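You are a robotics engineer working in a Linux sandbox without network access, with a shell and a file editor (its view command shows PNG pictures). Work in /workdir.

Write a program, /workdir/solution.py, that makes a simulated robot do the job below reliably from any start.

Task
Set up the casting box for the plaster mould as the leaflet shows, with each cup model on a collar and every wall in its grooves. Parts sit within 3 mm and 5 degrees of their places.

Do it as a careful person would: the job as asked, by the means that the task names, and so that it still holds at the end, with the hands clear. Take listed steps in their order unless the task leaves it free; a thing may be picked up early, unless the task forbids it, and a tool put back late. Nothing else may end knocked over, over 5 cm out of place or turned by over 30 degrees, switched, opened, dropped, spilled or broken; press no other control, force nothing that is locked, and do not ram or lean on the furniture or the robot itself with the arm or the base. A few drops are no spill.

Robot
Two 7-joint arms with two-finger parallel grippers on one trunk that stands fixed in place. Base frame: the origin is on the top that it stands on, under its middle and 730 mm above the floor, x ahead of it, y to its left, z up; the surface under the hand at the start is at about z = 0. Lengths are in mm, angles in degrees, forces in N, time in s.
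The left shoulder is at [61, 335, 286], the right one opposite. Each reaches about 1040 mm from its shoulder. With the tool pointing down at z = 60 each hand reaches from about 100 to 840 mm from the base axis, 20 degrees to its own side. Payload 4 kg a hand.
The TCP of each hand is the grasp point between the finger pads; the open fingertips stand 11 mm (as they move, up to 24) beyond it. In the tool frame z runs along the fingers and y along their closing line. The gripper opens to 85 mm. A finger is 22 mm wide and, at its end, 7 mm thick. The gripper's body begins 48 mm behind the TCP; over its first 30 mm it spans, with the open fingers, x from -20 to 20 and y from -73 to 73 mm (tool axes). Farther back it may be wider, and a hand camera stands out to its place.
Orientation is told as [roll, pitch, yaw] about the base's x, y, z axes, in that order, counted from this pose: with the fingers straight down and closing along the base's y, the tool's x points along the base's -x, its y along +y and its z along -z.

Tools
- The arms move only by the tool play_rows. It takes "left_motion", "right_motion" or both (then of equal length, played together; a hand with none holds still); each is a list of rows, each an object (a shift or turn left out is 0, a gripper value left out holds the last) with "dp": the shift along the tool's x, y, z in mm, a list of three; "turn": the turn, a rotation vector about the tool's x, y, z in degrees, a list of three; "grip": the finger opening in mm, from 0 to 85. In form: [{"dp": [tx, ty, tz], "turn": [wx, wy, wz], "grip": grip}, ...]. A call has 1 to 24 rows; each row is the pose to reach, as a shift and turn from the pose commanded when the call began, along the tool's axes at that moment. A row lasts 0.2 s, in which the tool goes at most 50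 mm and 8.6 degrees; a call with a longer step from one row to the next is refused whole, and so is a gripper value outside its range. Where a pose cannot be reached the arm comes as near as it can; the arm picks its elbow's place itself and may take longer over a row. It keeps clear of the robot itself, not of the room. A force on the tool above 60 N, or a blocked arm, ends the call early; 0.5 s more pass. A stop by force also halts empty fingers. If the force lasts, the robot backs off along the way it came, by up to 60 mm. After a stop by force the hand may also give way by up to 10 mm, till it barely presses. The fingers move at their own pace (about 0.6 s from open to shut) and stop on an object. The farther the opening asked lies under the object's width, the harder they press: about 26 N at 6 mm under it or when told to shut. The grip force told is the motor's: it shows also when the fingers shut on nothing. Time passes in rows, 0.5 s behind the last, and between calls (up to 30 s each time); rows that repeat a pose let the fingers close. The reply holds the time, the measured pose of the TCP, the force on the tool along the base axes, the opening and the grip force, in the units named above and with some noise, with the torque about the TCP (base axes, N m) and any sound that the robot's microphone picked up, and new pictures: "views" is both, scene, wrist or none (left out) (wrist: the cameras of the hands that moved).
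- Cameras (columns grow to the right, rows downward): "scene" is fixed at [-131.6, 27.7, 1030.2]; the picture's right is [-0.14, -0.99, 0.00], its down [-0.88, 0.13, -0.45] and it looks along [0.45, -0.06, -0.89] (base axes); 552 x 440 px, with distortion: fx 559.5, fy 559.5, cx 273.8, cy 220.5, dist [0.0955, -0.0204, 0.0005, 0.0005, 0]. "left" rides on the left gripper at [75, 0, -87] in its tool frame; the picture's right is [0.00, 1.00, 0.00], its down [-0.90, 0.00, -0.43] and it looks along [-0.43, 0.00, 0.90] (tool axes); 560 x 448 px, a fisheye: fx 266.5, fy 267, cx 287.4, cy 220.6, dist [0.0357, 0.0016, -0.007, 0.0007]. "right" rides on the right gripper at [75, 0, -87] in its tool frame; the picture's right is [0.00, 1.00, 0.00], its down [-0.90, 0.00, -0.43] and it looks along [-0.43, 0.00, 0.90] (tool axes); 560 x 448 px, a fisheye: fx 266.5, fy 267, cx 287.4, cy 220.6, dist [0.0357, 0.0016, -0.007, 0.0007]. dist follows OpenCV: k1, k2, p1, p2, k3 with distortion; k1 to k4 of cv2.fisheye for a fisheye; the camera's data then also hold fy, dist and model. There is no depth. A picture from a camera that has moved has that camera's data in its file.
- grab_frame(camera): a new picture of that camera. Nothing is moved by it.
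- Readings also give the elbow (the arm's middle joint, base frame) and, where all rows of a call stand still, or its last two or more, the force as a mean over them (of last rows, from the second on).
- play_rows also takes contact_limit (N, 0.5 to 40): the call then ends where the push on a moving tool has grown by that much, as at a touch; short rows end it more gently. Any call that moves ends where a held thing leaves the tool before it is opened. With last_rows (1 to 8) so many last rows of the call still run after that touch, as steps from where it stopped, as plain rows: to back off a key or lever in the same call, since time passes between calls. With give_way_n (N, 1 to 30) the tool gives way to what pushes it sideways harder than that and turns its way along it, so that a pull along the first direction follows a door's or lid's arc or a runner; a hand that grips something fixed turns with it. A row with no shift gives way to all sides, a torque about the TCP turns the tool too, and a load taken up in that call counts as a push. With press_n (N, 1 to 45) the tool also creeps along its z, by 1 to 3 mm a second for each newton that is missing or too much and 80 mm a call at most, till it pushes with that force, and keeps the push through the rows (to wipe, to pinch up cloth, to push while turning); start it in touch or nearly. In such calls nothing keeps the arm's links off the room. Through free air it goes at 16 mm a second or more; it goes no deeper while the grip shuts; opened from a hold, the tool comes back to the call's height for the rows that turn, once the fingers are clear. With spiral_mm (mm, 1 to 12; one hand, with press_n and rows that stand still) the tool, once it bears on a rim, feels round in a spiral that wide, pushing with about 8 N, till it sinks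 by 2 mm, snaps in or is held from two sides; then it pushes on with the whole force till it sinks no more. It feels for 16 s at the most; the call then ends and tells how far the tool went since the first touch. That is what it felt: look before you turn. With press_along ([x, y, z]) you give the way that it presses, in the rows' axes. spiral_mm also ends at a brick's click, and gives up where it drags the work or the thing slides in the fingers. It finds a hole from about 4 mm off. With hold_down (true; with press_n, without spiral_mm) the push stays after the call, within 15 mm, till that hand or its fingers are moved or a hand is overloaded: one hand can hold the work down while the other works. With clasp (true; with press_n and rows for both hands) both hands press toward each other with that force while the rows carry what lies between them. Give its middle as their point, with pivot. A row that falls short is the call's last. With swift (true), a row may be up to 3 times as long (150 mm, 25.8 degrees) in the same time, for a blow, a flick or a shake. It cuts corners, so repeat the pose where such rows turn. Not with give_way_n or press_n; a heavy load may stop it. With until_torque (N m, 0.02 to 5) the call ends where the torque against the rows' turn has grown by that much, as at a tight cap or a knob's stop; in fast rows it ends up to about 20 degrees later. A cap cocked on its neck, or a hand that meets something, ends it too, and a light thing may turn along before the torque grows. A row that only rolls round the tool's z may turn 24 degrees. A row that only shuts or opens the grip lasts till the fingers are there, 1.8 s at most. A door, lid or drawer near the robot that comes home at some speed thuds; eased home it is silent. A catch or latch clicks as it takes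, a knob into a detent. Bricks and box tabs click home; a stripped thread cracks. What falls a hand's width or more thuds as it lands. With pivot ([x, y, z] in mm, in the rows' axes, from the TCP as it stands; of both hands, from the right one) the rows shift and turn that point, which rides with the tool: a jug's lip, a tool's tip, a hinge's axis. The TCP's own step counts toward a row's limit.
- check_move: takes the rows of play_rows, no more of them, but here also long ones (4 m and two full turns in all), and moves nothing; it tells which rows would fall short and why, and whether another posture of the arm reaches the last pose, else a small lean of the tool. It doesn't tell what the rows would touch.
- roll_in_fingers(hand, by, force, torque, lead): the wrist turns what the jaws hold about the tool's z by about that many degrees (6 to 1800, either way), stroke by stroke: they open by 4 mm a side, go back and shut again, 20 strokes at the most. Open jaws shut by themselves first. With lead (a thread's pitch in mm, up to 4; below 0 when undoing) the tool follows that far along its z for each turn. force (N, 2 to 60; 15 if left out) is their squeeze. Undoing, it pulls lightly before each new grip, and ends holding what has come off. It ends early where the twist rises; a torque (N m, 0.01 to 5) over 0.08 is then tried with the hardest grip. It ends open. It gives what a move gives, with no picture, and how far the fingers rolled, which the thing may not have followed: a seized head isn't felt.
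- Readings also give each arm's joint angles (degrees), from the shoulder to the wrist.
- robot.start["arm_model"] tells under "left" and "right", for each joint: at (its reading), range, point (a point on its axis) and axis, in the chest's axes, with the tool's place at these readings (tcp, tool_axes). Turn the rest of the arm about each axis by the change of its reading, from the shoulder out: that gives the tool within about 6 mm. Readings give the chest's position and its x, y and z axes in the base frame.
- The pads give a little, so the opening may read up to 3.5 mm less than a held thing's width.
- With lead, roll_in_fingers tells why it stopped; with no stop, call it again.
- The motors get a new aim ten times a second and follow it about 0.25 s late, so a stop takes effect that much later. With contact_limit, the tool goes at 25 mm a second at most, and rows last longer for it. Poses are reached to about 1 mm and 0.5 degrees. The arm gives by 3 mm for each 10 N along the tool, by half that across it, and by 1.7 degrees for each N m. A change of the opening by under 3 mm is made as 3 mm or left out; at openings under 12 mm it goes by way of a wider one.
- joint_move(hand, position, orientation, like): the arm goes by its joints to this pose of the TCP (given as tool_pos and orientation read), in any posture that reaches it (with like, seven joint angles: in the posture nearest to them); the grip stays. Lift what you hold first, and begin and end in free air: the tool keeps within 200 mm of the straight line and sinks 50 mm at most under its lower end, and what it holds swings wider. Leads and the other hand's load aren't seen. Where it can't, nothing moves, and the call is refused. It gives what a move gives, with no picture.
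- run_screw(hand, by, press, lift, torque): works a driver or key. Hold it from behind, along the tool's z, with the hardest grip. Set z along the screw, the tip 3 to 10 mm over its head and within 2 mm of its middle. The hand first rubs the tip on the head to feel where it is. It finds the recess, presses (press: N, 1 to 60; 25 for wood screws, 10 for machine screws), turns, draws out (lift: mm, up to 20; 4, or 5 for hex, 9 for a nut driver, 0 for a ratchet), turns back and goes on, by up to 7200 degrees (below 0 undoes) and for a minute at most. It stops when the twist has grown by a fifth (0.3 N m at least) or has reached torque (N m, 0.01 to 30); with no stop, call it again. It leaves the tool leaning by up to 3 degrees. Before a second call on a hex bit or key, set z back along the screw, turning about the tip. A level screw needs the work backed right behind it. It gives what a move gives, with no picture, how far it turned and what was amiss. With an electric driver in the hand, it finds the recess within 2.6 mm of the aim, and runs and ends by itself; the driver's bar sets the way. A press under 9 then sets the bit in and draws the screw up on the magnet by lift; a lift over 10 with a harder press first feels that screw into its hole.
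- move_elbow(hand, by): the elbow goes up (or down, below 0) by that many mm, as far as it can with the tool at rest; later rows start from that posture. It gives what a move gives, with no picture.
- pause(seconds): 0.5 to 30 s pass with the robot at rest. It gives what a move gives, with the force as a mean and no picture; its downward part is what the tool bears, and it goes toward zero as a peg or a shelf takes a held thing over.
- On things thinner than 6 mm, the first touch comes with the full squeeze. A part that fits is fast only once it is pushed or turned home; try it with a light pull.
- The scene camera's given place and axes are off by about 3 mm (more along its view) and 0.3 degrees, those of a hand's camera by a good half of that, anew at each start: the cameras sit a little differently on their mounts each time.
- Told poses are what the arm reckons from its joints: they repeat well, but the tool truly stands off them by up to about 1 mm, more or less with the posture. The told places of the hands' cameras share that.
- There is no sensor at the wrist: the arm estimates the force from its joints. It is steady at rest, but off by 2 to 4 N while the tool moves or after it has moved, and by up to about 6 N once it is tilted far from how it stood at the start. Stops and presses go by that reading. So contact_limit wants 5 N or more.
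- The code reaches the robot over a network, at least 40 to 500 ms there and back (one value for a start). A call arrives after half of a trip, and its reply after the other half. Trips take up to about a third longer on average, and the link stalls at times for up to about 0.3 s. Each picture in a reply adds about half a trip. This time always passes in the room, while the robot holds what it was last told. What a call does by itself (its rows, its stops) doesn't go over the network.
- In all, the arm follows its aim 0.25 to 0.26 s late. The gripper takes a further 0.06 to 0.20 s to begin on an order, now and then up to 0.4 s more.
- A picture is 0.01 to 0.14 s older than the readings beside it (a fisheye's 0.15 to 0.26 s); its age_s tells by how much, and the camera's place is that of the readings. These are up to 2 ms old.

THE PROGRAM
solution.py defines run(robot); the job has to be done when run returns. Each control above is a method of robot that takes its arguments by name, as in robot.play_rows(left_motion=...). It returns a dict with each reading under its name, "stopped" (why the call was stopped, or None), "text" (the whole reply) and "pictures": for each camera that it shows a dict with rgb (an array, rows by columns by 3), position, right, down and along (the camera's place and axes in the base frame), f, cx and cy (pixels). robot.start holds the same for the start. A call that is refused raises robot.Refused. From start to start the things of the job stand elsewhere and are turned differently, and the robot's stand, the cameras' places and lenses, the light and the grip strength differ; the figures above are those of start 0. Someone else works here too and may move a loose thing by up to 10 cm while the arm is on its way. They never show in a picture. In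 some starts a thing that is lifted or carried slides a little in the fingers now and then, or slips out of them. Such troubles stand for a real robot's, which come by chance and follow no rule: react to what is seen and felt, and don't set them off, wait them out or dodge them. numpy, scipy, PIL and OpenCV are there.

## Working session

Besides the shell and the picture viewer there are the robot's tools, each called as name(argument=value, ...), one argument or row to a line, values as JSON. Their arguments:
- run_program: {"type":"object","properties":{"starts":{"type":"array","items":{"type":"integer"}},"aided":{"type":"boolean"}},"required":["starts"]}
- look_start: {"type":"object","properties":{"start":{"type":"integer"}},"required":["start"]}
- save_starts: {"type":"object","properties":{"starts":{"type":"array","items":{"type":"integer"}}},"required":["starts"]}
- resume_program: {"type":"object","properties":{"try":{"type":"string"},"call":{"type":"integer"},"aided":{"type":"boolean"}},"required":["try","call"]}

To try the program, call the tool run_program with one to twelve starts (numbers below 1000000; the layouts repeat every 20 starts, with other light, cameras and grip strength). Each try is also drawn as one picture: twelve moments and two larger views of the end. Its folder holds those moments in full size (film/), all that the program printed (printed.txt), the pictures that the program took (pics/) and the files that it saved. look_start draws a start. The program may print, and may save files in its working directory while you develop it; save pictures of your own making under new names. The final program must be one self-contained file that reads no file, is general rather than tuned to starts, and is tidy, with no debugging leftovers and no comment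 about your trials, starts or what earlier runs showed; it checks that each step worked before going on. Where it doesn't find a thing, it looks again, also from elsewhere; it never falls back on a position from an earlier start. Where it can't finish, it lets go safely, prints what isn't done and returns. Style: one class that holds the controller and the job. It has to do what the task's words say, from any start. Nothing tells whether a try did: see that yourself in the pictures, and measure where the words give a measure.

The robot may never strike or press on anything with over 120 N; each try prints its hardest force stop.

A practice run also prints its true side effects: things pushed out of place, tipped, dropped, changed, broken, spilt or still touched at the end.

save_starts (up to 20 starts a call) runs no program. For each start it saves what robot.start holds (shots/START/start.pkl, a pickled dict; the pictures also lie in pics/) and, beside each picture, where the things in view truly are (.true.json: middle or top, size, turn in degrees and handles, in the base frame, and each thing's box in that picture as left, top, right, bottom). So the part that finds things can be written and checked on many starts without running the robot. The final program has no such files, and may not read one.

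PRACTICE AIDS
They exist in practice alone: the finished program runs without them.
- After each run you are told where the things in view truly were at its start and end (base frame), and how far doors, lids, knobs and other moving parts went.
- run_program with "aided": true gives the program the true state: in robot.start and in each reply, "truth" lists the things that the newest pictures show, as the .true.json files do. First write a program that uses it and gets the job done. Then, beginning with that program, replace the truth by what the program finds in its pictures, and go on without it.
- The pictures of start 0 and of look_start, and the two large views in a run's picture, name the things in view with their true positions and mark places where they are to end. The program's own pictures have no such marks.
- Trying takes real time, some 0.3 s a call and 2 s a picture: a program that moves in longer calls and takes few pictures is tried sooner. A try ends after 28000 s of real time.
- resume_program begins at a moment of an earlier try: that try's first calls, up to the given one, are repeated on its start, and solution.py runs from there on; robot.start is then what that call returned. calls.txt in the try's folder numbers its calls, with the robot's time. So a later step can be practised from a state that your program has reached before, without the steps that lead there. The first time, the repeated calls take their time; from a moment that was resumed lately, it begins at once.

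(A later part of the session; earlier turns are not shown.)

View /workdir/view/a.png

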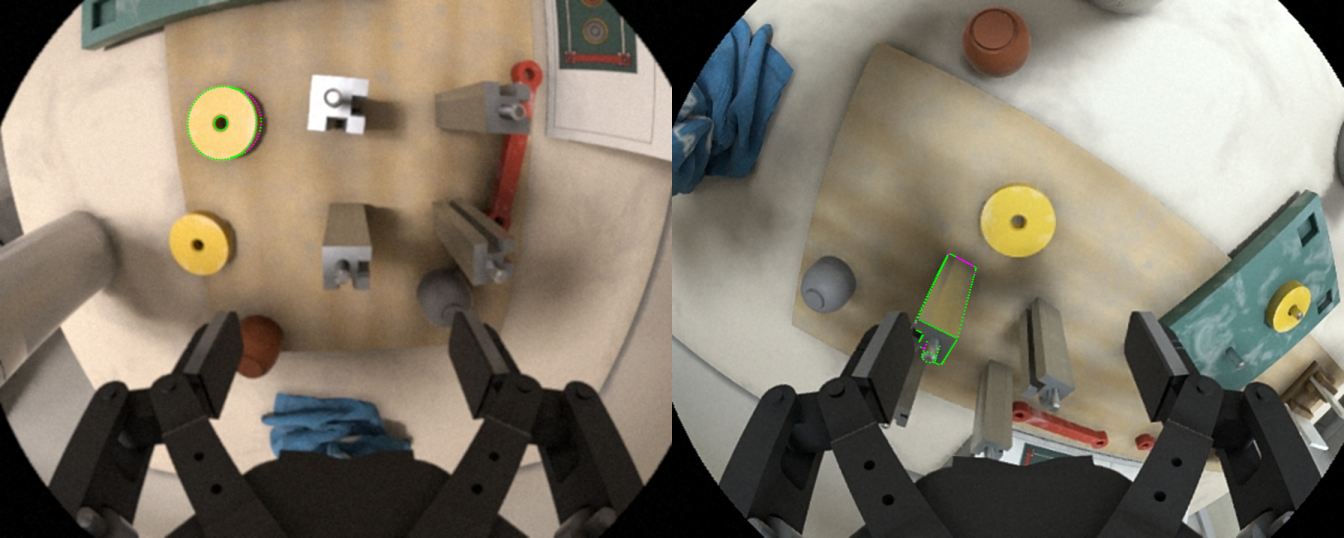

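```bash
cd /workdir && wc -l src/*.py devtail.py && cat src/g_job.py
```

```text
  141 src/a_geometry.py
  177 src/b_shapes.py
  221 src/c_vision.py
  179 src/d_search.py
  128 src/e_arm.py
   77 src/f_plan.py
  633 src/g_job.py
   30 devtail.py
 1586 total


# ---------------------------------------------------------------- the job

SAFE_HEIGHT = 152.0
STANDOFF = 60.0
HOVER = 18.0
UNSEEN_SLIDE = 25.0
SIDES = {"left": 1, "right": -1}
OTHER = {"left": "right", "right": "left"}
LOOKOUTS = (("left", 280, 20, 90), ("left", 320, 250, 90), ("left", 320, 380, -90), ("left", 300, 130, -90),
            ("right", 280, 40, -90), ("right", 300, -170, -90), ("right", 300, -380, -90), ("right", 300, -380, 90),
            ("right", 300, -100, 90))
MOST_SETBACKS = 8
SWIVELS = (0, 20, -20, 40, -40, 60, -60)
SEARCH_ORDER = ("long wall", "short wall", "collar", "red cup", "tie bar", "post", "grey cup")


class CastingBoxJob:
    """Drives the two arms through the leaflet's steps. A RuntimeError stands for a step that has to be done anew."""

    def __init__(self, robot):
        self.robot = robot
        self.state = robot.start
        self.arms = {hand: make_arm(robot.start, hand) for hand in HANDS}
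        self.aims = {hand: self.tool(hand) for hand in HANDS}
        self.mounts = {hand: inverse(self.tool(hand)) @ told_camera(robot.start["pictures"][hand]) for hand in HANDS}
        self.steps = make_places()
        self.places = [place for step in self.steps for place in step]
        self.board = self.base = self.held = None
        self.parts, self.bays, self.tried, self.snags, self.parked = [], [], [], [], set()
        self.active = HANDS[0]

    # ------------------------------------------------------------ readings

    def tool(self, hand):
        pose = shift(*self.state[f"{hand}_tool_pos"])
        pose[:3, :3] = Rotation.from_euler("xyz", self.state[f"{hand}_orientation"], degrees=True).as_matrix()
        return pose @ TOOL_DOWN

    def opening(self, hand):
        return float(np.clip(self.state[f"{hand}_grip_width"], 0, 86))

    def angles(self, hand):
        return np.array(self.state[f"{hand}_joint angles"], float)

    def view(self, hand):
        return make_view(self.state["pictures"][hand], self.tool(hand), self.opening(hand), self.mounts[hand])

    def is_holding(self, hand, kind):
        return -3.5 < self.opening(hand) - GRASPS[kind].width < 2.0

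    # ------------------------------------------------------------ what stands in the way

    def room(self):
        frame = shift(*self.board[:2, 3])
        return [(frame, body) for body in (SHELF, *BRACKETS, LEAFLET)] + [(np.eye(4), body) for body in MAST]

    def fixtures(self):
        return self.room() + [(shift(*arm.points[0, :2]), body) for arm in self.arms.values() for body in ARM_FOOT]

    def things(self, without=None):
        return [solid for part in self.parts if part is not without for solid in solids_of(part.kind, part.pose)]

    def blockers(self, without=None):
        return self.things(without) + solids_of("base", self.base)

    def body(self, hand):
        """Points on the hand and on what it holds, in the tool frame."""
        points = hand_shape(round(self.opening(hand))).skin
        if self.held and self.held.hand == hand:
            points = np.vstack([points, carry(self.held.grip, SHAPES[self.held.kind].skin)])
        return points

    # ------------------------------------------------------------ moves

    def play(self, hand, poses, grip=None, look=False, **options):
        """Plays rows through poses on a line, and tells whether all were played. Only a contact limit may end them."""
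        start, goal = self.aims[hand], poses[-1]
        rows = [row_of(start, pose) for pose in poses + [goal] * look]
        if grip is not None:
            rows[0]["grip"] = float(np.clip(grip, 0, 85))
        self.state = self.robot.play_rows(**{f"{hand}_motion": rows}, views="wrist" if look else "none", **options)
        if self.state["stopped"] and "contact_limit" in options:
            way, gone = (goal - start)[:3, 3], (self.tool(hand) - start)[:3, 3]
            self.aims[hand] = between(start, goal, np.clip(gone @ way / (way @ way), 0, 1))
            self.check_hold(hand)
            return False
        self.check_arrival(hand, goal)
        return True

    def has_lost(self, hand):
        return self.held is not None and self.held.hand == hand and not self.is_holding(hand, self.held.kind)

    def check_hold(self, hand):
        if self.has_lost(hand):
            kind, self.held = self.held.kind, None
            raise RuntimeError(f"the {kind} has slipped out of the fingers")

    def check_arrival(self, hand, goal):
        short = self.state["stopped"] or np.linalg.norm((self.tool(hand) - goal)[:3, 3]) > 6
        self.aims[hand] = self.tool(hand) if short else goal
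        self.check_hold(hand)
        if short:
            raise RuntimeError(f"the {hand} hand fell short: {self.state['stopped'] or 'its way is barred'}")

    def slide(self, hand, goal, pace=30.0, **options):
        """Moves the hand straight to the goal, by about so many mm a row."""
        step = step_between(self.aims[hand], goal)
        count = int(min(22, max(np.linalg.norm(step[:3]) / pace, np.linalg.norm(step[3:]) / 5.0))) + 1
        return self.play(hand, [between(self.aims[hand], goal, (row + 1) / count) for row in range(count)], **options)

    def look(self, hand):
        self.slide(hand, self.aims[hand], look=True)
        return self.view(hand)

    def glance(self, hand):
        self.state = {**self.state, "pictures": self.robot.grab_frame(camera=hand)["pictures"]}
        return self.view(hand)

    def raised(self, pose, points):
        """The pose, lifted as far as is needed for the points that ride on it to clear everything on the table."""
        return shift(z=max(0.0, SAFE_HEIGHT - carry(pose, points)[:, 2].min())) @ pose

    def rise(self, hand):
        """Lifts the hand above everything on the table, or as far as the arm keeps clear of the room."""
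        arm, start, room = self.arms[hand], self.aims[hand], self.room()
        least = link_clearances(arm, self.angles(hand), room).min(initial=6)
        for climb in np.arange((self.raised(start, self.body(hand)) - start)[2, 3], 3, -4):
            angles = reach(arm, shift(z=climb) @ start, self.angles(hand), list(range(7)))
            if angles is None or link_clearances(arm, angles, room).min() >= least:
                self.slide(hand, shift(z=climb) @ start)
                break

    def postures(self, hand, path):
        """The joint angles along a path of slides, with the least swivel that keeps the arm off the room; or None."""
        arm, room = self.arms[hand], self.room()
        for swivel in SWIVELS:
            angles = elbow_up(arm, path[0], swivel)
            if angles is None and swivel == 0:
                break
            if angles is not None and (passed := follow(arm, angles, path, room)):
                return passed
        return None

    def rehearse(self, hand, path, opening):
        """Makes sure that the robot would not keep the hand from sliding along a path."""
        rows = [{**row_of(self.aims[hand], pose), "grip": opening} for pose in path]
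        if "fall short" in self.robot.check_move(**{f"{hand}_motion": rows})["text"]:
            raise RuntimeError(f"the way of the {hand} hand is barred")

    def swing(self, hand, pose, angles):
        orientation = Rotation.from_matrix((pose @ TOOL_DOWN)[:3, :3]).as_euler("xyz", degrees=True)
        self.state = self.robot.joint_move(hand=hand, position=pose[:3, 3].tolist(), orientation=orientation.tolist(),
                                           like=angles.tolist())

    def travel(self, hand, goal, onward=()):
        """Takes the hand by its joints to a pose above everything on the table, from which it can slide onward.

        An arm that meets something goes back, and keeps away from that posture from then on.
        """
        self.rise(hand)
        arm, body, idle = self.arms[hand], self.body(hand)[::3], [(self.tool(OTHER[hand]), IDLE_HAND)]
        room, fixtures = self.room() + idle, self.fixtures() + idle

        def margins(angles):
            points = carry(forward(arm, angles)[0], body)
            return np.r_[points[:, 2].min() - (SAFE_HEIGHT - 10), 650 - np.abs(points[:, 1]).max(),
                         self.board[0, 3] + 260 - points[:, 0].max(), clearances(points, fixtures, 15) - 12,
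                         link_clearances(arm, angles, room) - 7, angles - arm.limits[:, 0] - 3,
                         arm.limits[:, 1] - angles - 3,
                         [np.abs(angles - snag)[:4].max() - 12 for other, snag in self.snags if other == hand]]

        goals = [shift(z=-sag) @ goal for sag in (0, 8, 16, 24)]
        goal = next((goal for goal in goals if self.postures(hand, [goal, *onward])), goal)
        ends = self.postures(hand, [goal, *onward])
        way = ends and route(self.angles(hand), ends[0], margins)
        if not way:
            raise RuntimeError(f"the {hand} hand finds no clear way")
        self.parked.discard(hand)
        for angles, pose in zip(way, [forward(arm, angles)[0] for angles in way[:-1]] + [goal]):
            before = self.tool(hand), self.angles(hand)
            try:
                self.swing(hand, pose, angles)
            except self.robot.Refused:
                self.snags.append((hand, (before[1] + angles) / 2))
                raise
            if self.state["stopped"] and not self.has_lost(hand):
                self.snags.append((hand, self.angles(hand)))
                self.swing(hand, *before)
            self.check_arrival(hand, pose)

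    def park(self, hand):
        if hand not in self.parked:
            self.travel(hand, tool_pose(290, SIDES[hand] * 520, 190, SIDES[hand] * 100))
            self.parked.add(hand)

    def take_turn(self, hand):
        """Gets the other hand out of this one's way."""
        self.park(OTHER[hand])
        self.active = hand

    def look_from(self, hand, x, y, yaw, height=200):
        self.take_turn(hand)
        if self.opening(hand) < 80:
            self.rise(hand)
            self.slide(hand, self.aims[hand], grip=85)
        poses = [tool_pose(x, y, height, yaw + extra) for extra in (0, 25, -25)]
        self.travel(hand, next((pose for pose in poses if self.postures(hand, [pose])), poses[0]))
        return self.look(hand)

    def look_at(self, point, yaw=90):
        """A picture from above a point, by the hand that works there."""
        hand = self.active if abs(point[1]) < 150 else HANDS[int(point[1] < 0)]
        return self.look_from(hand, np.clip(point[0], 270, self.board[0, 3] + 20), np.clip(point[1], -520, 520), yaw, 180)

    # ------------------------------------------------------------ keeping track of the parts

    def set_base(self, pose):
        self.base = pose
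        for part in self.parts:
            if part.seat is not None:
                part.pose = pose @ part.seat

    def track_base(self, views, hidden=()):
        """Fits the base, with all that is seated on it, to pictures, and tells whether it is there; None if hidden."""
        loose = [solid for part in self.parts if part.seat is None for solid in solids_of(part.kind, part.pose)]
        sights = [sight(view, loose + list(hidden)) for view in views]
        found = fit(assembly(self.parts), self.base, sights, (3, 3, 1, 0.5, 0.5, 2), (4, 4, 0, 0, 0, 2))
        DEBUG("base", step_between(self.base, found.pose), round(found.support, 2), found.count)
        if found.count < 80:
            return None
        if found.support > CONVINCING:
            self.set_base(found.pose)
        return bool(found.support > CONVINCING)

    def missing(self, kind):
        return sum(place.kind == kind for place in self.places) - sum(part.kind == kind for part in self.parts)

    def refit(self, part, views, search=6):
        """Fits a loose part anew near its last pose; None where the views don't show that place."""
        return identify(part.kind, stances(part.kind, part.pose, self.board), views, self.blockers(part), search)

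    def forget(self, part):
        self.parts = [other for other in self.parts if other is not part]
        for place in self.places:
            place.part = None if place.part is part else place.part

    def update(self, views):
        """Checks the base and the loose parts against new pictures, and searches these for what is missing."""
        near = [view for view, _, _ in sights_of("base", self.base, views, [])]
        if near and self.track_base(near) is False:
            for pose in discover("base", 1, views, self.board, []):
                self.set_base(pose @ turn(z=180 * (pose[:3, 0] @ self.base[:3, 0] < 0)))
        for part in [part for part in self.parts if part.seat is None]:
            found = self.refit(part, views)
            if found and found.support < CONVINCING:
                DEBUG("gone", part.kind, part.pose[:3, 3], round(found.support, 2), found.count)
                self.forget(part)
            elif found:
                part.pose = found.pose
        for kind in filter(self.missing, SEARCH_ORDER):
            for pose in discover(kind, self.missing(kind), views, self.board, self.blockers() + self.bays * ("wall" not in kind)):
                DEBUG("found", kind, pose[:3, 3], round(tilt_of(pose)))
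                self.parts.append(Record(kind=kind, pose=pose, seat=None))
                self.bays += [(pose, HOLDER_BAY)] * ("wall" in kind)

    def survey(self):
        """Calibrates the cameras, and finds the board, the base and the parts."""
        NOTE("survey")
        self.board = find_board([self.glance(hand) for hand in HANDS])
        views = [self.look_from(*lookout) for lookout in LOOKOUTS]
        by_camera = [[view for view in views if view.mount is self.mounts[hand]] for hand in HANDS]
        for own in by_camera:
            locate_camera(own)
        self.board = find_board(views)
        bases = discover("base", 1, views, self.board, [])
        if not bases:
            raise RuntimeError("the base is not to be seen")
        for own in by_camera:
            aim_camera(own, bases[0])
        self.base = stained_end_first(bases[0], views)
        self.board = fit(SHAPES["board"], self.board, [sight(view, self.blockers()) for view in views],
                         (5, 5, 0.1, 0.02, 0.02, 1), (4, 4, 0, 0, 0, 0)).pose
        DEBUG("board", self.board[:3, 3], yaw_of(self.board), "base", self.base[:3, 3], yaw_of(self.base))
        self.update(views)

    def search(self, spots):
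        """Looks at spots from two sides. While a part is missing, it looks at the box and from all lookouts, too."""
        NOTE("search")
        views = [self.look_at(spot, yaw) for spot in spots for yaw in (90, -90)]
        self.update(views)
        if any(map(self.missing, SEARCH_ORDER)) or not self.open_places():
            self.check_box()
        for lookout in sorted(LOOKOUTS, key=lambda lookout: np.linalg.norm(lookout[1:3] - spots[0][:2])):
< truncated lines 306-357 >
...RASPS[part.kind].width + 16,
                                    carry(way.grip, SHAPES[part.kind].skin), best.cost - cost, True)
                if cost < best.cost - 3:
                    if key not in seats:
                        seats[key] = self.best_seat(hand, part.kind, way.grip, places)[0]
                    if cost + seats[key] < best.cost:
                        best = Record(cost=cost + seats[key], part=part, hand=hand, way=way)
        return best if best.cost < np.inf else None

    # ------------------------------------------------------------ one part

    def check_surroundings(self, view, spot):
        """Makes sure that the loose parts round a spot still stand where they did."""
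        for part in self.parts:
            if part.seat is None and np.linalg.norm(part.pose[:3, 3] - spot) < 220:
                found = self.refit(part, [view], 3)
                if found and found.count > 60 and found.support < DOUBTFUL:
                    DEBUG("other", part.kind, part.pose[:3, 3], round(found.support, 2), found.count)
                    raise RuntimeError(f"a {part.kind} is not where it was")

    def check_part(self, part, views):
        """Fits the part to the newest picture and then to all of them, and makes sure that it hasn't moved."""
        before = part.pose
        for some, search in ((views[-1:], 8), (views, 3)):
            found = self.refit(part, some, search)
            DEBUG("part", *([step_between(part.pose, found.pose), round(found.support, 2), found.count] if found else []))
            if found and found.support > DOUBTFUL:
                part.pose = aligned(part.kind, found.pose, before)
            elif found or some is views:
                raise RuntimeError(f"the {part.kind} is not where it was")
        step = step_between(before, part.pose)
        if np.linalg.norm(step[:3]) > 6 or np.linalg.norm(step[3:]) > 8:
            raise RuntimeError(f"the {part.kind} has moved")

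    def pick(self, plan):
        hand, part, grasp, width = plan.hand, plan.part, plan.way.tool, GRASPS[plan.part.kind].width
        NOTE("approach " + part.kind)
        self.take_turn(hand)
        self.tried.append((hand, part.pose @ grasp))
        above, *onward = self.stations(part.pose @ grasp, width + 16, carry(plan.way.grip, SHAPES[part.kind].skin))
        self.travel(hand, above, onward)
        self.rehearse(hand, onward, width + 16)
        views = [self.look(hand)]
        self.check_surroundings(views[0], part.pose[:3, 3])
        self.slide(hand, part.pose @ grasp @ shift(z=-STANDOFF), grip=width + 16, look=True)
        views.append(self.view(hand))
        self.check_part(part, views)
        self.slide(hand, part.pose @ grasp @ shift(z=5 - STANDOFF), 3)
        if not self.slide(hand, part.pose @ grasp, 5, contact_limit=10, look=True):
            raise RuntimeError(f"the fingers met something at the {part.kind}")
        views.append(self.view(hand))
        self.check_part(part, views)
        if np.linalg.norm(step_between(self.tool(hand), part.pose @ grasp)[:3]) > 1.5:
            self.slide(hand, part.pose @ grasp, 3)
        grip = inverse(self.tool(hand)) @ part.pose
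        NOTE("grip " + part.kind)
        self.slide(hand, self.aims[hand], grip=width - 12)
        DEBUG("grip", step_between(inverse(grasp), grip), self.opening(hand))
        if not self.is_holding(hand, part.kind):
            self.slide(hand, self.aims[hand], grip=width + 16)
            raise RuntimeError(f"the fingers missed the {part.kind}")
        self.forget(part)
        self.held = Record(kind=part.kind, hand=hand, grip=squared(grip, plan.way.grip), pads=plan.way.pads,
                           origin=part.pose)
        self.slide(hand, shift(z=25) @ self.aims[hand], 8)
        self.rise(hand)

    def track_held(self, view):
        """Fits the held part to the picture, since it may slide and tip between the pads.

        A wall shows its edge alone, so its grip is changed only where it has plainly moved.
        """
        held, sights = self.held, [sight(view, self.blockers(), view.tool)]
        near, *others = (fit(SHAPES[held.kind], held.grip @ shift(z=-slid), sights, spread, (3, 0, 6, 0, 0, 0), held.pads)
                         for slid in (0, 10, 20, 30, -10) for spread in ((2, 0.5, 4, 0.1, 0.5, 0.1), (3, 1, 6, 3, 5, 0.1)))
        far, is_wall = max(others, key=lambda found: found.support), "wall" in held.kind
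        found = far if far.support > near.support + (0.2 if is_wall else 0.1) else near
        DEBUG("held", step_between(held.grip @ held.pads, found.pose @ held.pads), round(near.support, 2), round(far.support, 2))
        if found.support > CONVINCING and (found is far or not is_wall):
            held.grip = found.pose

    def height_over(self, seat):
        return step_between(seat, self.tool(self.held.hand) @ self.held.grip)[2]

    def lower(self, seat, entry):
        """Lowers the held part along the axis of a seat, and tells whether it got there.

        Where a chamfer pushes the hand aside, the way down goes on from there.
        """
        held, height = self.held, entry + 4
        start = seat @ shift(z=height) @ inverse(held.grip)
        self.slide(held.hand, shift(*8 * seat[:3, 2]) @ start, 3)
        self.slide(held.hand, start, 3)
        for _ in range(3):
            drops = [*np.arange(1.5, min(7.5, height), 1.5),
                     *np.linspace(min(7.5, height), height + 1.5, int(min(17, height / 2.5)) + 2)]
            before = step_between(seat, self.tool(held.hand) @ held.grip)
            free = self.play(held.hand, [shift(*-drop * seat[:3, 2]) @ start for drop in drops], contact_limit=8)
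            DEBUG("lower", before, step_between(seat, self.tool(held.hand) @ held.grip), free, self.state[f"{held.hand}_wrist_force"])
            if not 2.0 < self.height_over(seat) < min(height, entry) - 1.0:
                break
            start, height = shift(*(self.tool(held.hand) - start)[:3, 3]) @ start, self.height_over(seat)
        if self.height_over(seat) > 2.0:
            self.track_held(self.look(held.hand))
        return self.height_over(seat) < (UNSEEN_SLIDE if "wall" in held.kind else 2.5)

    def insert(self, places):
        """Sets the held part into the best of the places."""
        held = self.held
        hand = held.hand
        NOTE("carry " + held.kind)
        self.track_held(self.look(hand))
        _, place, heading = self.best_seat(hand, held.kind, held.grip, places)
        if place is None:
            raise RuntimeError(f"the {held.kind} can't be set in as it is held")

        def seat():
            return self.base @ seat_of(place) @ turn(z=heading)

        def hover():
            return seat() @ shift(z=place.entry + HOVER) @ inverse(held.grip)

        onward = self.stations(seat() @ inverse(held.grip), self.opening(hand) + 10, self.body(hand))[2::-1]
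        self.travel(hand, self.raised(hover(), self.body(hand)), onward)
        self.rehearse(hand, onward, self.opening(hand))
        self.track_held(self.look(hand))
        aside = 0.0
        for steps in (0, 1, -1, 2, -2):
            NOTE("hover " + held.kind)
            self.slide(hand, hover(), look=True)
            view = self.view(hand)
            self.track_held(view)
            hidden = solids_of(held.kind, view.tool @ held.grip)
            if not self.track_base([view], hidden):
                raise RuntimeError("the base is not where it was")
            for post in place.posts:
                self.inspect(post, [(view, self.base)], hidden)
            NOTE("lower " + held.kind)
            if self.lower(seat() @ shift(*steps * aside * held.pads[:3, 0]), place.entry):
                return self.release(place, heading)
            tipped = step_between(seat() @ held.pads, self.tool(hand) @ held.grip @ held.pads)[4]
            aside = aside or np.copysign(2.5 if "wall" in held.kind else 1.0, tipped)
            climb = place.entry + HOVER - self.height_over(seat())
            self.slide(hand, shift(*climb * seat()[:3, 2]) @ self.aims[hand], 8)
        raise RuntimeError(f"the {held.kind} doesn't go home")

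    def let_go(self):
        """Opens the fingers, and draws the hand back from the part that it has set down."""
        held, hand = self.held, self.held.hand
        part, self.held = Record(kind=held.kind, pose=self.tool(hand) @ held.grip, seat=None), None
        self.parts.append(part)
        self.slide(hand, self.aims[hand], grip=GRASPS[held.kind].width + 10)
        self.slide(hand, self.aims[hand] @ shift(z=-STANDOFF), 15)
        return part

    def release(self, place, heading):
        NOTE("release " + place.kind)
        hand, part = self.held.hand, self.let_go()
        place.part, part.seat = part, seat_of(place) @ turn(z=heading)
        part.pose = self.base @ part.seat
        self.slide(hand, self.aims[hand], grip=85, look=True)
        view = self.view(hand)
        if not self.track_base([view]) or self.inspect(place, [(view, self.base)]) != "home":
            self.check_box()

    def put_back(self):
        NOTE("put back")
        held = self.held
        goal = held.origin @ inverse(held.grip)
        if np.linalg.norm((goal - self.aims[held.hand])[:2, 3]) > 10 or self.aims[held.hand][2, 3] > goal[2, 3] + 35:
            self.travel(held.hand, self.raised(goal, self.body(held.hand)), [goal])
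            self.slide(held.hand, shift(z=35) @ goal)
        self.slide(held.hand, shift(z=-3) @ goal, 2.5, contact_limit=8)
        self.forget(self.let_go())

    def set_down(self):
        """Lowers the held part where it is, until it bears on something, and lets go of it."""
        hand = self.held.hand
        lowest = carry(self.aims[hand], self.body(hand))[:, 2].min()
        self.slide(hand, shift(z=-lowest) @ self.aims[hand], 4, contact_limit=8)
        self.let_go()

    def inspect(self, place, looks, hidden=()):
        """What (view, pose of the base) pairs show of a place: that it is hidden, empty, or its part askew or home."""
        sights = [sight(view, self.blockers(place.part) + list(hidden), base) for view, base in looks]
        found = fit(SHAPES[place.kind], place.seat, sights, (2, 2, 1, 0.5, 0.5, 2),
                    (2, 2, 12 * (len(looks) > 1), 0, 0, 0))
        DEBUG("seat", place.kind, step_between(place.seat, found.pose), round(found.support, 2), found.count)
        if found.count < 40:
            return "hidden"
        if found.support < DOUBTFUL or not (place.part or found.support > CONVINCING and
                                            has_tint(place.kind, found.pose, sights)):
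            return "empty"
        place.seen = found.pose
        distance, angle = misfit(place, found.pose)
        return "home" if distance < 4 and angle < 5 else "askew"

    def check_box(self):
        """Looks at the box from two sides, and takes note of which parts are in their places."""
        NOTE("check")
        looks = []
        for yaw in (90, -90):
            view = self.look_at(self.base[:3, 3], yaw)
            if not self.track_base([view]):
                raise RuntimeError("the base is not where it was")
            looks.append((view, self.base))
        for place in [place for place in self.places if place.part] + self.open_places():
            if place.part or self.missing(place.kind):
                state = self.inspect(place, looks)
                if state == "home" and not place.part:
                    place.part = Record(kind=place.kind, pose=self.base @ place.seat, seat=place.seat)
                    self.parts.append(place.part)
                elif state in ("empty", "askew") and place.part:
                    DEBUG("WRONG", place.kind, state)
                    self.forget(place.part)
                if state == "askew":
                    self.parts.append(Record(kind=place.kind, pose=self.base @ place.seen, seat=None))

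    # ------------------------------------------------------------ the whole job

    def open_places(self):
        """The open places of the first step that isn't done."""
        return next(filter(None, ([place for place in step if place.part is None] for step in self.steps)), [])

    def next_places(self):
        """The places to choose from. Posts go in from the side where the board bears the base."""
        places = self.open_places()
        if places[0].kind == "post":
            return [min(places, key=lambda place: board_edge(self.board, (self.base @ place.seat)[:2, 3])[0])]
        return places

    def build(self):
        if self.base is None:
            self.survey()
        while step := self.open_places():
            places = self.next_places()
            plan = self.plan(places)
            if plan is None:
                raise RuntimeError(f"no {places[0].kind} is to be had")
            DEBUG(plan.part.kind, plan.hand, plan.part.pose[:3, 3], plan.way.style, round(180 - tilt_of(plan.part.pose @ plan.way.tool)), "cost", round(plan.cost), self.state["time"])
            self.pick(plan)
            self.insert(places)
            if all(place.part for place in step):
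                self.check_box()

    def free_hand(self):
        """Puts back what the hand holds, or else draws the empty hand back from where it works."""
        if self.held:
            self.put_back()
        elif self.aims[self.active][2, 3] < SAFE_HEIGHT:
            self.slide(self.active, self.aims[self.active] @ shift(z=-30), 10)

    def recover(self):
        """Frees the hand, and looks anew at where it was."""
        NOTE("recover")
        spots = [self.held.origin[:3, 3]] if self.held else []
        spots.append(self.aims[self.active][:3, 3])
        self.free_hand()
        if self.base is not None:
            self.search(spots)
        elif self.board is None:
            for hand in HANDS:
                self.slide(hand, shift(x=-15) @ self.aims[hand] @ turn(z=15))

    def attempt(self, action, *arguments):
        try:
            action(*arguments)
            return True
        except (RuntimeError, self.robot.Refused) as error:
            print(f"Setback: {error}.")
            return False

    def run(self):
        setbacks, done = Counter(), self.attempt(self.build)
        while not done and max(setbacks.values(), default=0) < MOST_SETBACKS:
            setbacks[sum(place.part is None for place in self.places)] += 1
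            done = self.attempt(self.recover) and self.attempt(self.build)
        if not self.attempt(self.free_hand) and self.held:
            self.attempt(self.set_down)
        for hand in HANDS * (self.board is not None):
            self.attempt(self.park, hand)
        left = [place.kind for place in self.places if place.part is None]
        print("All parts are in their places." if done else f"Not done: {', '.join(left) or 'the last check'}.")


def run(robot):
    CastingBoxJob(robot).run()
```

```bash
cd /workdir && sed -n 300,362p src/g_job.py; cat devtail.py; cat mk.sh
```

```text
    # ------------------------------------------------------------ planning

    def stations(self, pose, opening, load):
        """The poses that the hand passes on its way down to this one, empty, and up again with its load."""
        skin, standoff = hand_shape(round(opening)).skin, pose @ shift(z=-STANDOFF)
        return [self.raised(standoff, skin), standoff, pose, self.raised(pose, np.vstack([skin, load]))]

    def effort(self, hand, pose, opening, load, limit, picking):
        """What speaks against picking up or setting down a load at this pose; infinite beyond the limit."""
        skin = hand_shape(round(opening)).skin
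        _, standoff, _, lifted = stations = self.stations(pose, opening, load)
        if clearances(carry(pose, skin), [(np.eye(4), TABLE), (self.board, BOARD_AND_MARGIN)], 2).min() < 1.5:
            return np.inf
        obstacles, gaps = self.blockers() + self.bays + self.fixtures(), 14.0
        for passed in (pose, between(pose, standoff, 0.3), standoff, between(pose, lifted, 0.2),
                       between(pose, lifted, 0.5), lifted):
            gaps = np.minimum(gaps, clearances(carry(passed, skin), obstacles, 14))
            if gaps.min() < 1.5 or 1.5 * (14 - gaps).sum() > limit:
                return np.inf
        postures = self.postures(hand, stations if picking else stations[::-1])
        if not postures:
            return np.inf
        strain = max(0.4 * max(0, abs(angles[6]) - 130) + 2 * max(0, angles[3] - 134) + 0.3 * abs(angles[2]) +
                     max(0, 40 - angles[3]) for angles in postures)
        repeats = sum(hand == other and (np.abs(step_between(pose, tried)) < 20).all() for other, tried in self.tried)
        return 1.5 * (14 - gaps).sum() + strain + 15 * repeats

    def best_seat(self, hand, kind, grip, places, limit=np.inf):
        """The least effort, the place and the heading for a part that sits in the tool by this grip."""
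        best, load = (np.inf, None, None), carry(grip, SHAPES[kind].skin)
        for place in places:
            for heading in place.headings:
                if place.kind == kind and best[0] > 2:
                    pose = self.base @ seat_of(place) @ turn(z=heading) @ inverse(grip)
                    effort = self.effort(hand, pose, GRASPS[kind].width + 10, load, min(limit, best[0]), False)
                    best = (effort, place, heading) if effort < best[0] else best
        return best

    def plan(self, places):
        """Chooses one of the loose parts for these places, the hand, the grasp and the place; None if there is none."""
        options = [(way.cost + np.clip(-0.25 * SIDES[hand] * part.pose[1, 3], 0, 35) + 10 * (hand in self.parked), part, hand, way)
                   for part in self.parts if part.seat is None and part.kind in [place.kind for place in places]
                   for way in GRASPS[part.kind].ways for hand in HANDS]
        best, seats = Record(cost=np.inf), {}
        for cost, part, hand, way in sorted(options, key=lambda option: option[0]):
            key = (part.kind, hand, way.style)
            if cost + seats.get(key, 0) < best.cost - 3:
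                cost += self.effort(hand, part.pose @ way.tool, GRASPS[part.kind].width + 16,
                                    carry(way.grip, SHAPES[part.kind].skin), best.cost - cost, True)
                if cost < best.cost - 3:
                    if key not in seats:
                        seats[key] = self.best_seat(hand, part.kind, way.grip, places)[0]
                    if cost + seats[key] < best.cost:
                        best = Record(cost=cost + seats[key], part=part, hand=hand, way=way)
        return best if best.cost < np.inf else None

    # ------------------------------------------------------------ one part

    def check_surroundings(self, view, spot):
        """Makes sure that the loose parts round a spot still stand where they did."""
        for part in self.parts:
            if part.seat is None and np.linalg.norm(part.pose[:3, 3] - spot) < 220:
                found = self.refit(part, [view], 3)


import pickle as _pickle, time as _time, traceback as _tb
_LOG=[]; _TAG=['']
def NOTE(tag): _TAG[0]=tag
def DEBUG(*a): print(*a)
class _Recorder:
    def __init__(s,robot):
        s._r=robot; s.start=robot.start; s.Refused=robot.Refused; _LOG.append(dict(robot.start,tag='start',call=('start',{})))
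    def __getattr__(s,name):
        def call(**kw):
            try: r=getattr(s._r,name)(**kw)
            except s.Refused as e:
                _LOG.append(dict(pictures={},refused=str(e),tag=_TAG[0],call=(name,kw))); raise
            _LOG.append(dict(r,tag=_TAG[0],call=(name,kw))); return r
        return call
_run=run
def run(robot):
    np.set_printoptions(precision=2,suppress=True,linewidth=200)
    t,c=_time.time(),_time.process_time()
    global print
    out=open('log.txt','w'); import builtins; _print=builtins.print
    def print(*a):
        _print(f'[{len(_LOG)-1}]',*a,file=out,flush=True)
        if str(a[0]).startswith(('Setback','WRONG','Not','All')): _print(len(_LOG)-1,_TAG[0]+':',' '.join(map(str,a)).replace('Setback: ','')[:110])
    try: _run(_Recorder(robot))
    except Exception as e: _tb.print_exc(file=out); _print('FAILED',len(_LOG)-1,_TAG[0],repr(e)[:200])
    finally:
        out.close(); _pickle.dump(_LOG,open('log.pkl','wb'))
        _print('real',round(_time.time()-t),'cpu',round(_time.process_time()-c),'calls',len(_LOG),'pics',sum(len(l.get('pictures',{})) for l in _LOG))
#!/bin/bash
cd /workdir; cat src/*.py devtail.py > solution.py; python -c "import ast;ast.parse(open('solution.py').read())" && wc -l solution.py
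```

```bash
cd /workdir && cat src/a_geometry.py src/b_shapes.py
```

```text
"""Sets up the casting box: collars, cup models, corner posts, walls and tie bars, in the leaflet's order.

Every part is found by fitting a model of its edges to the pictures of the hand cameras. Poses are 4 x 4
matrices; lengths are in mm and angles in degrees. A part's frame lies in the middle of its underside.
"""
from collections import Counter
from functools import lru_cache
from itertools import product
from types import SimpleNamespace as Record

import cv2
import numpy as np
from scipy.ndimage import gaussian_filter1d
from scipy.spatial import ConvexHull
from scipy.spatial.transform import Rotation

HANDS = ("left", "right")
UP = np.array([0.0, 0.0, 1.0])
TOOL_DOWN = np.diag([-1.0, 1.0, -1.0, 1.0])


# ---------------------------------------------------------------- poses and convex solids

def shift(x=0.0, y=0.0, z=0.0):
    pose = np.eye(4)
    pose[:3, 3] = x, y, z
    return pose


def turn(x=0.0, y=0.0, z=0.0):
    """The pose of a rotation vector."""
    pose = np.eye(4)
    pose[:3, :3] = cv2.Rodrigues(np.radians([x, y, z]))[0]
    return pose


def inverse(pose):
    result = np.eye(4)
    result[:3, :3] = pose[:3, :3].T
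    result[:3, 3] = -pose[:3, :3].T @ pose[:3, 3]
    return result


def carry(pose, points):
    return np.asarray(points, float) @ pose[:3, :3].T + pose[:3, 3]


def rotation_of(pose):
    return Rotation.from_matrix(pose[:3, :3]).as_rotvec(degrees=True)


def nudged(pose, step):
    """The pose after a shift and a turn along its own axes."""
    return pose @ shift(*step[:3]) @ turn(*step[3:])


def step_between(start, end):
    relative = inverse(start) @ end
    return np.r_[relative[:3, 3], rotation_of(relative)]


def row_of(start, end):
    step = step_between(start, end)
    return {"dp": step[:3].tolist(), "turn": step[3:].tolist()}


def between(start, end, share):
    return nudged(start, share * step_between(start, end))


def unit(vectors):
    return vectors / (np.linalg.norm(vectors, axis=-1, keepdims=True) + 1e-12)


def tilt_of(pose):
    return np.degrees(np.arccos(np.clip(pose[2, 2], -1, 1)))


def yaw_of(pose):
    return np.degrees(np.arctan2(pose[1, 0], pose[0, 0]))


def solid(corners, bevels=()):
    """The convex body round some points, as planes whose normals point outward.

    Bevels are the normals of further planes that touch it, to make distances from an edge truer.
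    """
    corners = np.asarray(corners, float)
    planes = np.unique(ConvexHull(corners).equations.round(5), axis=0)
    planes = np.vstack([planes, *[np.r_[normal, -(corners @ normal).max()] for normal in map(unit, np.array(bevels))]])
    middle = (corners.min(0) + corners.max(0)) / 2
    return Record(corners=corners, normals=planes[:, :3], offsets=planes[:, 3], middle=middle,
                  radius=np.linalg.norm(corners - middle, axis=1).max())


def box(xs, ys, zs, bevels=()):
    return solid(list(product(xs, ys, zs)), bevels)


def revolved(profile, x=0.0, y=0.0):
    angles = np.radians(np.arange(0, 360, 22.5))
    return solid([(x + r * np.cos(a), y + r * np.sin(a), z) for r, z in profile for a in angles])


def gap(body, points):
    """How far the points lie outside the solid; never too much, and below 0 inside it."""
    return (points @ body.normals.T + body.offsets).max(axis=-1)


def crosses(body, points, eye, margin):
    """Which sight lines from the points to the eye pass through the solid, grown by the margin."""
    height = points @ body.normals.T + body.offsets - margin
    rise = (eye - points) @ body.normals.T
    share = -height / np.where(np.abs(rise) < 1e-9, 1e-9, rise)
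    enters = np.where(rise < -1e-9, share, 0.0).max(axis=1)
    leaves = np.where(rise >= -1e-9, share, 1.0).min(axis=1)
    return np.maximum(enters, 0.0) < np.minimum(leaves, 1.0)


def skin(body, spacing):
    """Points spread over the surface of a solid."""
    low, high = body.corners.min(0), body.corners.max(0)
    axes = [np.linspace(a, b, int((b - a) / spacing) + 2) for a, b in zip(low, high)]
    points = np.stack(np.meshgrid(*axes), -1).reshape(-1, 3)
    heights = points @ body.normals.T + body.offsets
    depth = heights.max(axis=1)
    points = points - depth[:, None] * body.normals[heights.argmax(axis=1)]
    keep = (np.abs(depth) < 0.55 * spacing) & (gap(body, points) < 0.5)
    return np.vstack([body.corners, points[keep]])


def clearances(points, obstacles, enough):
    """The least distance from the points to each of the (pose, solid) obstacles, up to what is enough."""
    low, high = points.min(0), points.max(0)
    least = np.full(len(obstacles), float(enough))
    for index, (pose, body) in enumerate(obstacles):
        middle = carry(pose, body.middle)
        if np.linalg.norm(middle - np.clip(middle, low, high)) < body.radius + enough:
            near = points[((points - middle) ** 2).sum(axis=1) < (body.radius + enough) ** 2]
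            least[index] = gap(body, carry(inverse(pose), near)).min(initial=enough)
    return least

# ---------------------------------------------------------------- the parts and the hand

BOARD = Record(length=840.0, width=300.0, top=12.0)
BASE = Record(length=250.0, width=174.0, top=20.0, floor=9.0, socket=27.3, socket_x=97.4, socket_y=59.5,
              pin_x=41.0, pin_radius=4.85, pin_top=48.0)
COLLAR = Record(radius=28.0, height=14.0, hole=5.3)
POST = Record(half=13.0, height=97.0, chamfer=2.0, groove=5.0, groove_depth=7.0, pin=-2.0, pin_radius=4.0,
              pin_top=111.0)
WALL = Record(long=182.0, short=106.0, thickness=6.0, height=84.0)
HOLDER = Record(floor=12.0, bay=((-62, 62), (-30, 30), (-12, 21)))
BAR = Record(hole_x=62.0, hole=4.5, end=11.5, height=13.0, half=8.0)
RED_PROFILE = ((23.9, 0), (23.8, 16), (23.2, 24), (21.8, 32), (19.4, 40), (15.5, 47), (13.1, 48), (12.3, 51))
GREY_PROFILE = ((24, 0), (23.8, 16), (23.3, 22), (20.8, 28), (17.8, 33), (12.3, 36), (9, 37), (8.9, 40))


def line(start, end, spacing):
    """Samples of a straight edge, as rows of place and direction; its very ends are left out."""
    start, end = np.array(start, float), np.array(end, float)
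    length = np.linalg.norm(end - start)
    trim = min(1.5, length / 3) / length
    shares = np.linspace(trim, 1 - trim, max(2, round(length / spacing)))[:, None]
    return np.hstack([start + shares * (end - start), np.tile((end - start) / length, (len(shares), 1))])


def loop(corners, z, spacing):
    return np.vstack([line((*a, z), (*b, z), spacing) for a, b in zip(corners, corners[1:] + corners[:1])])


def rectangle(half_x, half_y, x=0.0, y=0.0):
    return [(x - half_x, y - half_y), (x + half_x, y - half_y), (x + half_x, y + half_y), (x - half_x, y + half_y)]


def circle(radius, z, count, x=0.0, y=0.0):
    angles = np.linspace(0, 2 * np.pi, count, endpoint=False)
    cos, sin = np.cos(angles), np.sin(angles)
    return np.column_stack([x + radius * cos, y + radius * sin, z + 0 * cos, -sin, cos, 0 * cos])


def uprights(corners, low, high, spacing):
    return np.vstack([line((*corner, low), (*corner, high), spacing) for corner in corners])


def flank(profile, spacing, x=0.0, y=0.0):
    """Samples of a turned surface, as rows of axis x, axis y, radius, height and the normal's two parts."""
    rows = []
    for (r0, z0), (r1, z1) in zip(profile, profile[1:]):
        length = np.hypot(r1 - r0, z1 - z0)
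        count = max(1, round(length / spacing))
        rows += [(x, y, r0 + share * (r1 - r0), z0 + share * (z1 - z0), (z1 - z0) / length, (r0 - r1) / length)
                 for share in (np.arange(count) + 0.5) / count]
    return np.array(rows)


def shape(solids, edges, tint, period, flanks=(), girth=None):
    """A part's model.

    The tint is the logarithm of red over green and of green over blue. The part looks alike, or nearly, when it is
    turned by the period; 0 stands for a round one. The girth is its outline from above, where its edges don't give it.
    """
    edges = np.vstack(edges)
    return Record(solids=solids, edges=edges, tint=np.array(tint), leeway=0.21 + 0.2 * np.hypot(*tint), period=period,
                  flanks=np.vstack([np.zeros((0, 6)), *flanks]), girth=edges if girth is None else np.vstack(girth),
                  skin=np.vstack([skin(body, max(5.0, body.radius / 20)) for body in solids]))


def board_shape():
    x, y = BOARD.length / 2, BOARD.width / 2
    return shape([box((-x, x), (-y, y), (0, BOARD.top))], [loop(rectangle(x, y), BOARD.top, 6)], (0.08, 0.17), 180)


def base_shape():
    x, y = BASE.length / 2, BASE.width / 2
    pin = ((BASE.pin_radius, BASE.top), (BASE.pin_radius, BASE.pin_top))
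    top = [loop(rectangle(x, y), BASE.top, 3)]
    top += [loop(rectangle(BASE.socket / 2, BASE.socket / 2, a * BASE.socket_x, b * BASE.socket_y), BASE.top, 4)
            for a, b in product((-1, 1), repeat=2)]
    pins = [circle(BASE.pin_radius, BASE.pin_top - 1, 12, a * BASE.pin_x) for a in (-1, 1)]
    return shape([box((-x, x), (-y, y), (0, BASE.top))] + [revolved(pin, a * BASE.pin_x) for a in (-1, 1)],
                 [*top, *pins, loop(rectangle(x, y), 0, 8)], (-0.28, -0.05), 180,
                 [flank(pin, 4, a * BASE.pin_x) for a in (-1, 1)], top)


def collar_shape():
    profile = ((COLLAR.radius, 0), (COLLAR.radius, COLLAR.height))
    rims = [circle(radius, z, count) for z in (COLLAR.height, 0) for radius, count in
            ((COLLAR.radius, 72), (COLLAR.hole, 20))]
    return shape([revolved(profile)], rims, (0.11, 0.75), 0, [flank(profile, 3)], rims[:3])


def cup_shape(profile, tint):
    foot, top = circle(*profile[0], 60), circle(*profile[-1], 36)
    return shape([revolved(profile)], [foot, top], tint, 0, [flank(profile, 1.5)], [foot, circle(*profile[2], 60)])


def post_shape():
    """The grooves lie in the faces toward +x and +y."""
    h, g, d = POST.half, POST.groove, POST.half - POST.groove_depth
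    top = [(-h, -h), (h, -h), (h, -g), (d, -g), (d, g), (h, g), (h, h), (g, h), (g, d), (-g, d), (-g, h), (-h, h)]
    pin = ((POST.pin_radius, POST.height), (POST.pin_radius, POST.pin_top))
    edges = [loop(top, POST.height, 1.5), loop(rectangle(h, h), POST.chamfer, 1.5),
             uprights(rectangle(h, h), POST.chamfer, POST.height, 4),
             circle(POST.pin_radius, POST.pin_top - 0.7, 12, POST.pin, POST.pin)]
    return shape([box((-h, h), (-h, h), (0, POST.height)), revolved(pin, POST.pin, POST.pin)], edges, (-0.02, -0.02),
                 90, [flank(pin, 3, POST.pin, POST.pin)], [loop(rectangle(h, h), z, 2) for z in (0, POST.height)])


def wall_shape(length):
    x, y = length / 2, WALL.thickness / 2
    top = [loop(rectangle(x, y), WALL.height, 3)]
    top += [line((a * x, -y, WALL.height), (a * x, y, WALL.height), 0.6) for a in (-1, 1)]
    ends = [uprights(rectangle(x, y), 20, WALL.height, 4)] + [line((a * x, -y, 0), (a * x, y, 0), 1) for a in (-1, 1)]
    return shape([box((-x, x), (-y, y), (0, WALL.height))], top + ends, (-0.03, -0.04), 180, girth=top)


def bar_shape():
    end = ((BAR.end, 0), (BAR.end, BAR.height))
    x = BAR.hole_x - np.sqrt(BAR.end ** 2 - BAR.half ** 2)
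    edges = [line((-x, y, z), (x, y, z), 3) for y in (-BAR.half, BAR.half) for z in (0, BAR.height)]
    for side in (-BAR.hole_x, BAR.hole_x):
        rims = np.vstack([circle(BAR.end, z, 36, side) for z in (0, BAR.height)])
        edges += [rims[np.abs(rims[:, 0]) > x + 1], circle(BAR.hole, BAR.height, 20, side)]
    solids = [box((-x, x), (-BAR.half, BAR.half), (0, BAR.height))]
    return shape(solids + [revolved(end, side) for side in (-BAR.hole_x, BAR.hole_x)], edges, (0.77, 0.13), 180)


SHAPES = {"board": board_shape(), "base": base_shape(), "collar": collar_shape(),
          "red cup": cup_shape(RED_PROFILE, (0.45, 0.26)), "grey cup": cup_shape(GREY_PROFILE, (-0.03, -0.07)),
          "post": post_shape(), "long wall": wall_shape(WALL.long), "short wall": wall_shape(WALL.short),
          "tie bar": bar_shape()}


def solids_of(kind, pose):
    return [(pose, body) for body in SHAPES[kind].solids]


def assembly(parts):
    """The base and the parts that are seated on it, as one shape."""
    base, seated = SHAPES["base"], [(SHAPES[part.kind], part.seat) for part in parts if part.seat is not None]
    edges = [np.hstack([carry(seat, form.edges[:, :3]), form.edges[:, 3:] @ seat[:3, :3].T]) for form, seat in seated]
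    solids = [solid(carry(seat, body.corners)) for form, seat in seated for body in form.solids]
    return Record(edges=np.vstack([base.edges, *edges]), solids=base.solids + solids, flanks=base.flanks)


def fingertip(opening):
    """How far the fingertips stand beyond the TCP; they swing on links."""
    return 11.0 + 0.95 * (np.sqrt(57.15 ** 2 - (opening / 2 - 4.9) ** 2) - 43.0)


@lru_cache(maxsize=None)
def hand_shape(opening):
    """The hand in the tool frame. Its camera sees the solids called jaws."""
    g, tip = opening / 2, fingertip(opening)
    elbow = (62.0 + 0.07 * (85 - opening), -87.0 + 0.27 * (85 - opening))
    outer = [(g + 3, tip - 39), (g + 14, tip - 38), (g + 33, tip - 49), (g + 33, tip - 57), (elbow[0] + 7, elbow[1]),
             (elbow[0], elbow[1] - 8), (30, -92)]
    inner = [(g + 1, tip - 46), (g + 16, tip - 46), (21, -80), (5, -80)]
    jaws = [box((-20, 20), (-24, 24), (-102, -50)), box((-20, 20), (-38, 38), (-102, -60))]
    for side in (-1, 1):
        jaws += [box((-11, 11), (side * g, side * (g + 7)), (tip - 40, tip)),
                 box((-9, 9), (side * (g + 6), side * (g + 14)), (tip - 42, tip - 7)),
                 solid([(x, side * y, z) for y, z in outer for x in (-14, 14)]),
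                 solid([(x, side * y, z) for y, z in inner for x in (-20, 20)])]
    body = [revolved(((39, -100), (42, -250))), box((58, 94), (-16, 16), (-116, -84)),
            box((30, 62), (-6, 6), (-128, -100)), box((-59, -35), (-22, 22), (-122, -84)),
            box((30, 80), (-48, 48), (-170, -140))]
    return Record(jaws=jaws, skin=np.vstack([skin(b, 6.0) for b in jaws] + [skin(b, 12.0) for b in body]))


def pads_shape(opening):
    """The edges of the wide open finger pads that the hand's camera sees best, in the tool frame."""
    g, edges = opening / 2 + 0.4, []
    for side in (-1, 1):
        inner, outer = side * g, side * (g + 6.5)
        edges += [line((-7, inner, 11.9), (7, inner, 11.9), 1), line((-11.4, inner, -24), (-11.4, inner, 4), 1.5),
                  line((9.7, inner, 9.85), (9.7, outer, 9.85), 0.5), line((10.7, outer, -2), (10.7, outer, 8), 1)]
    return Record(solids=[], edges=np.vstack(edges), flanks=np.zeros((0, 6)))
```

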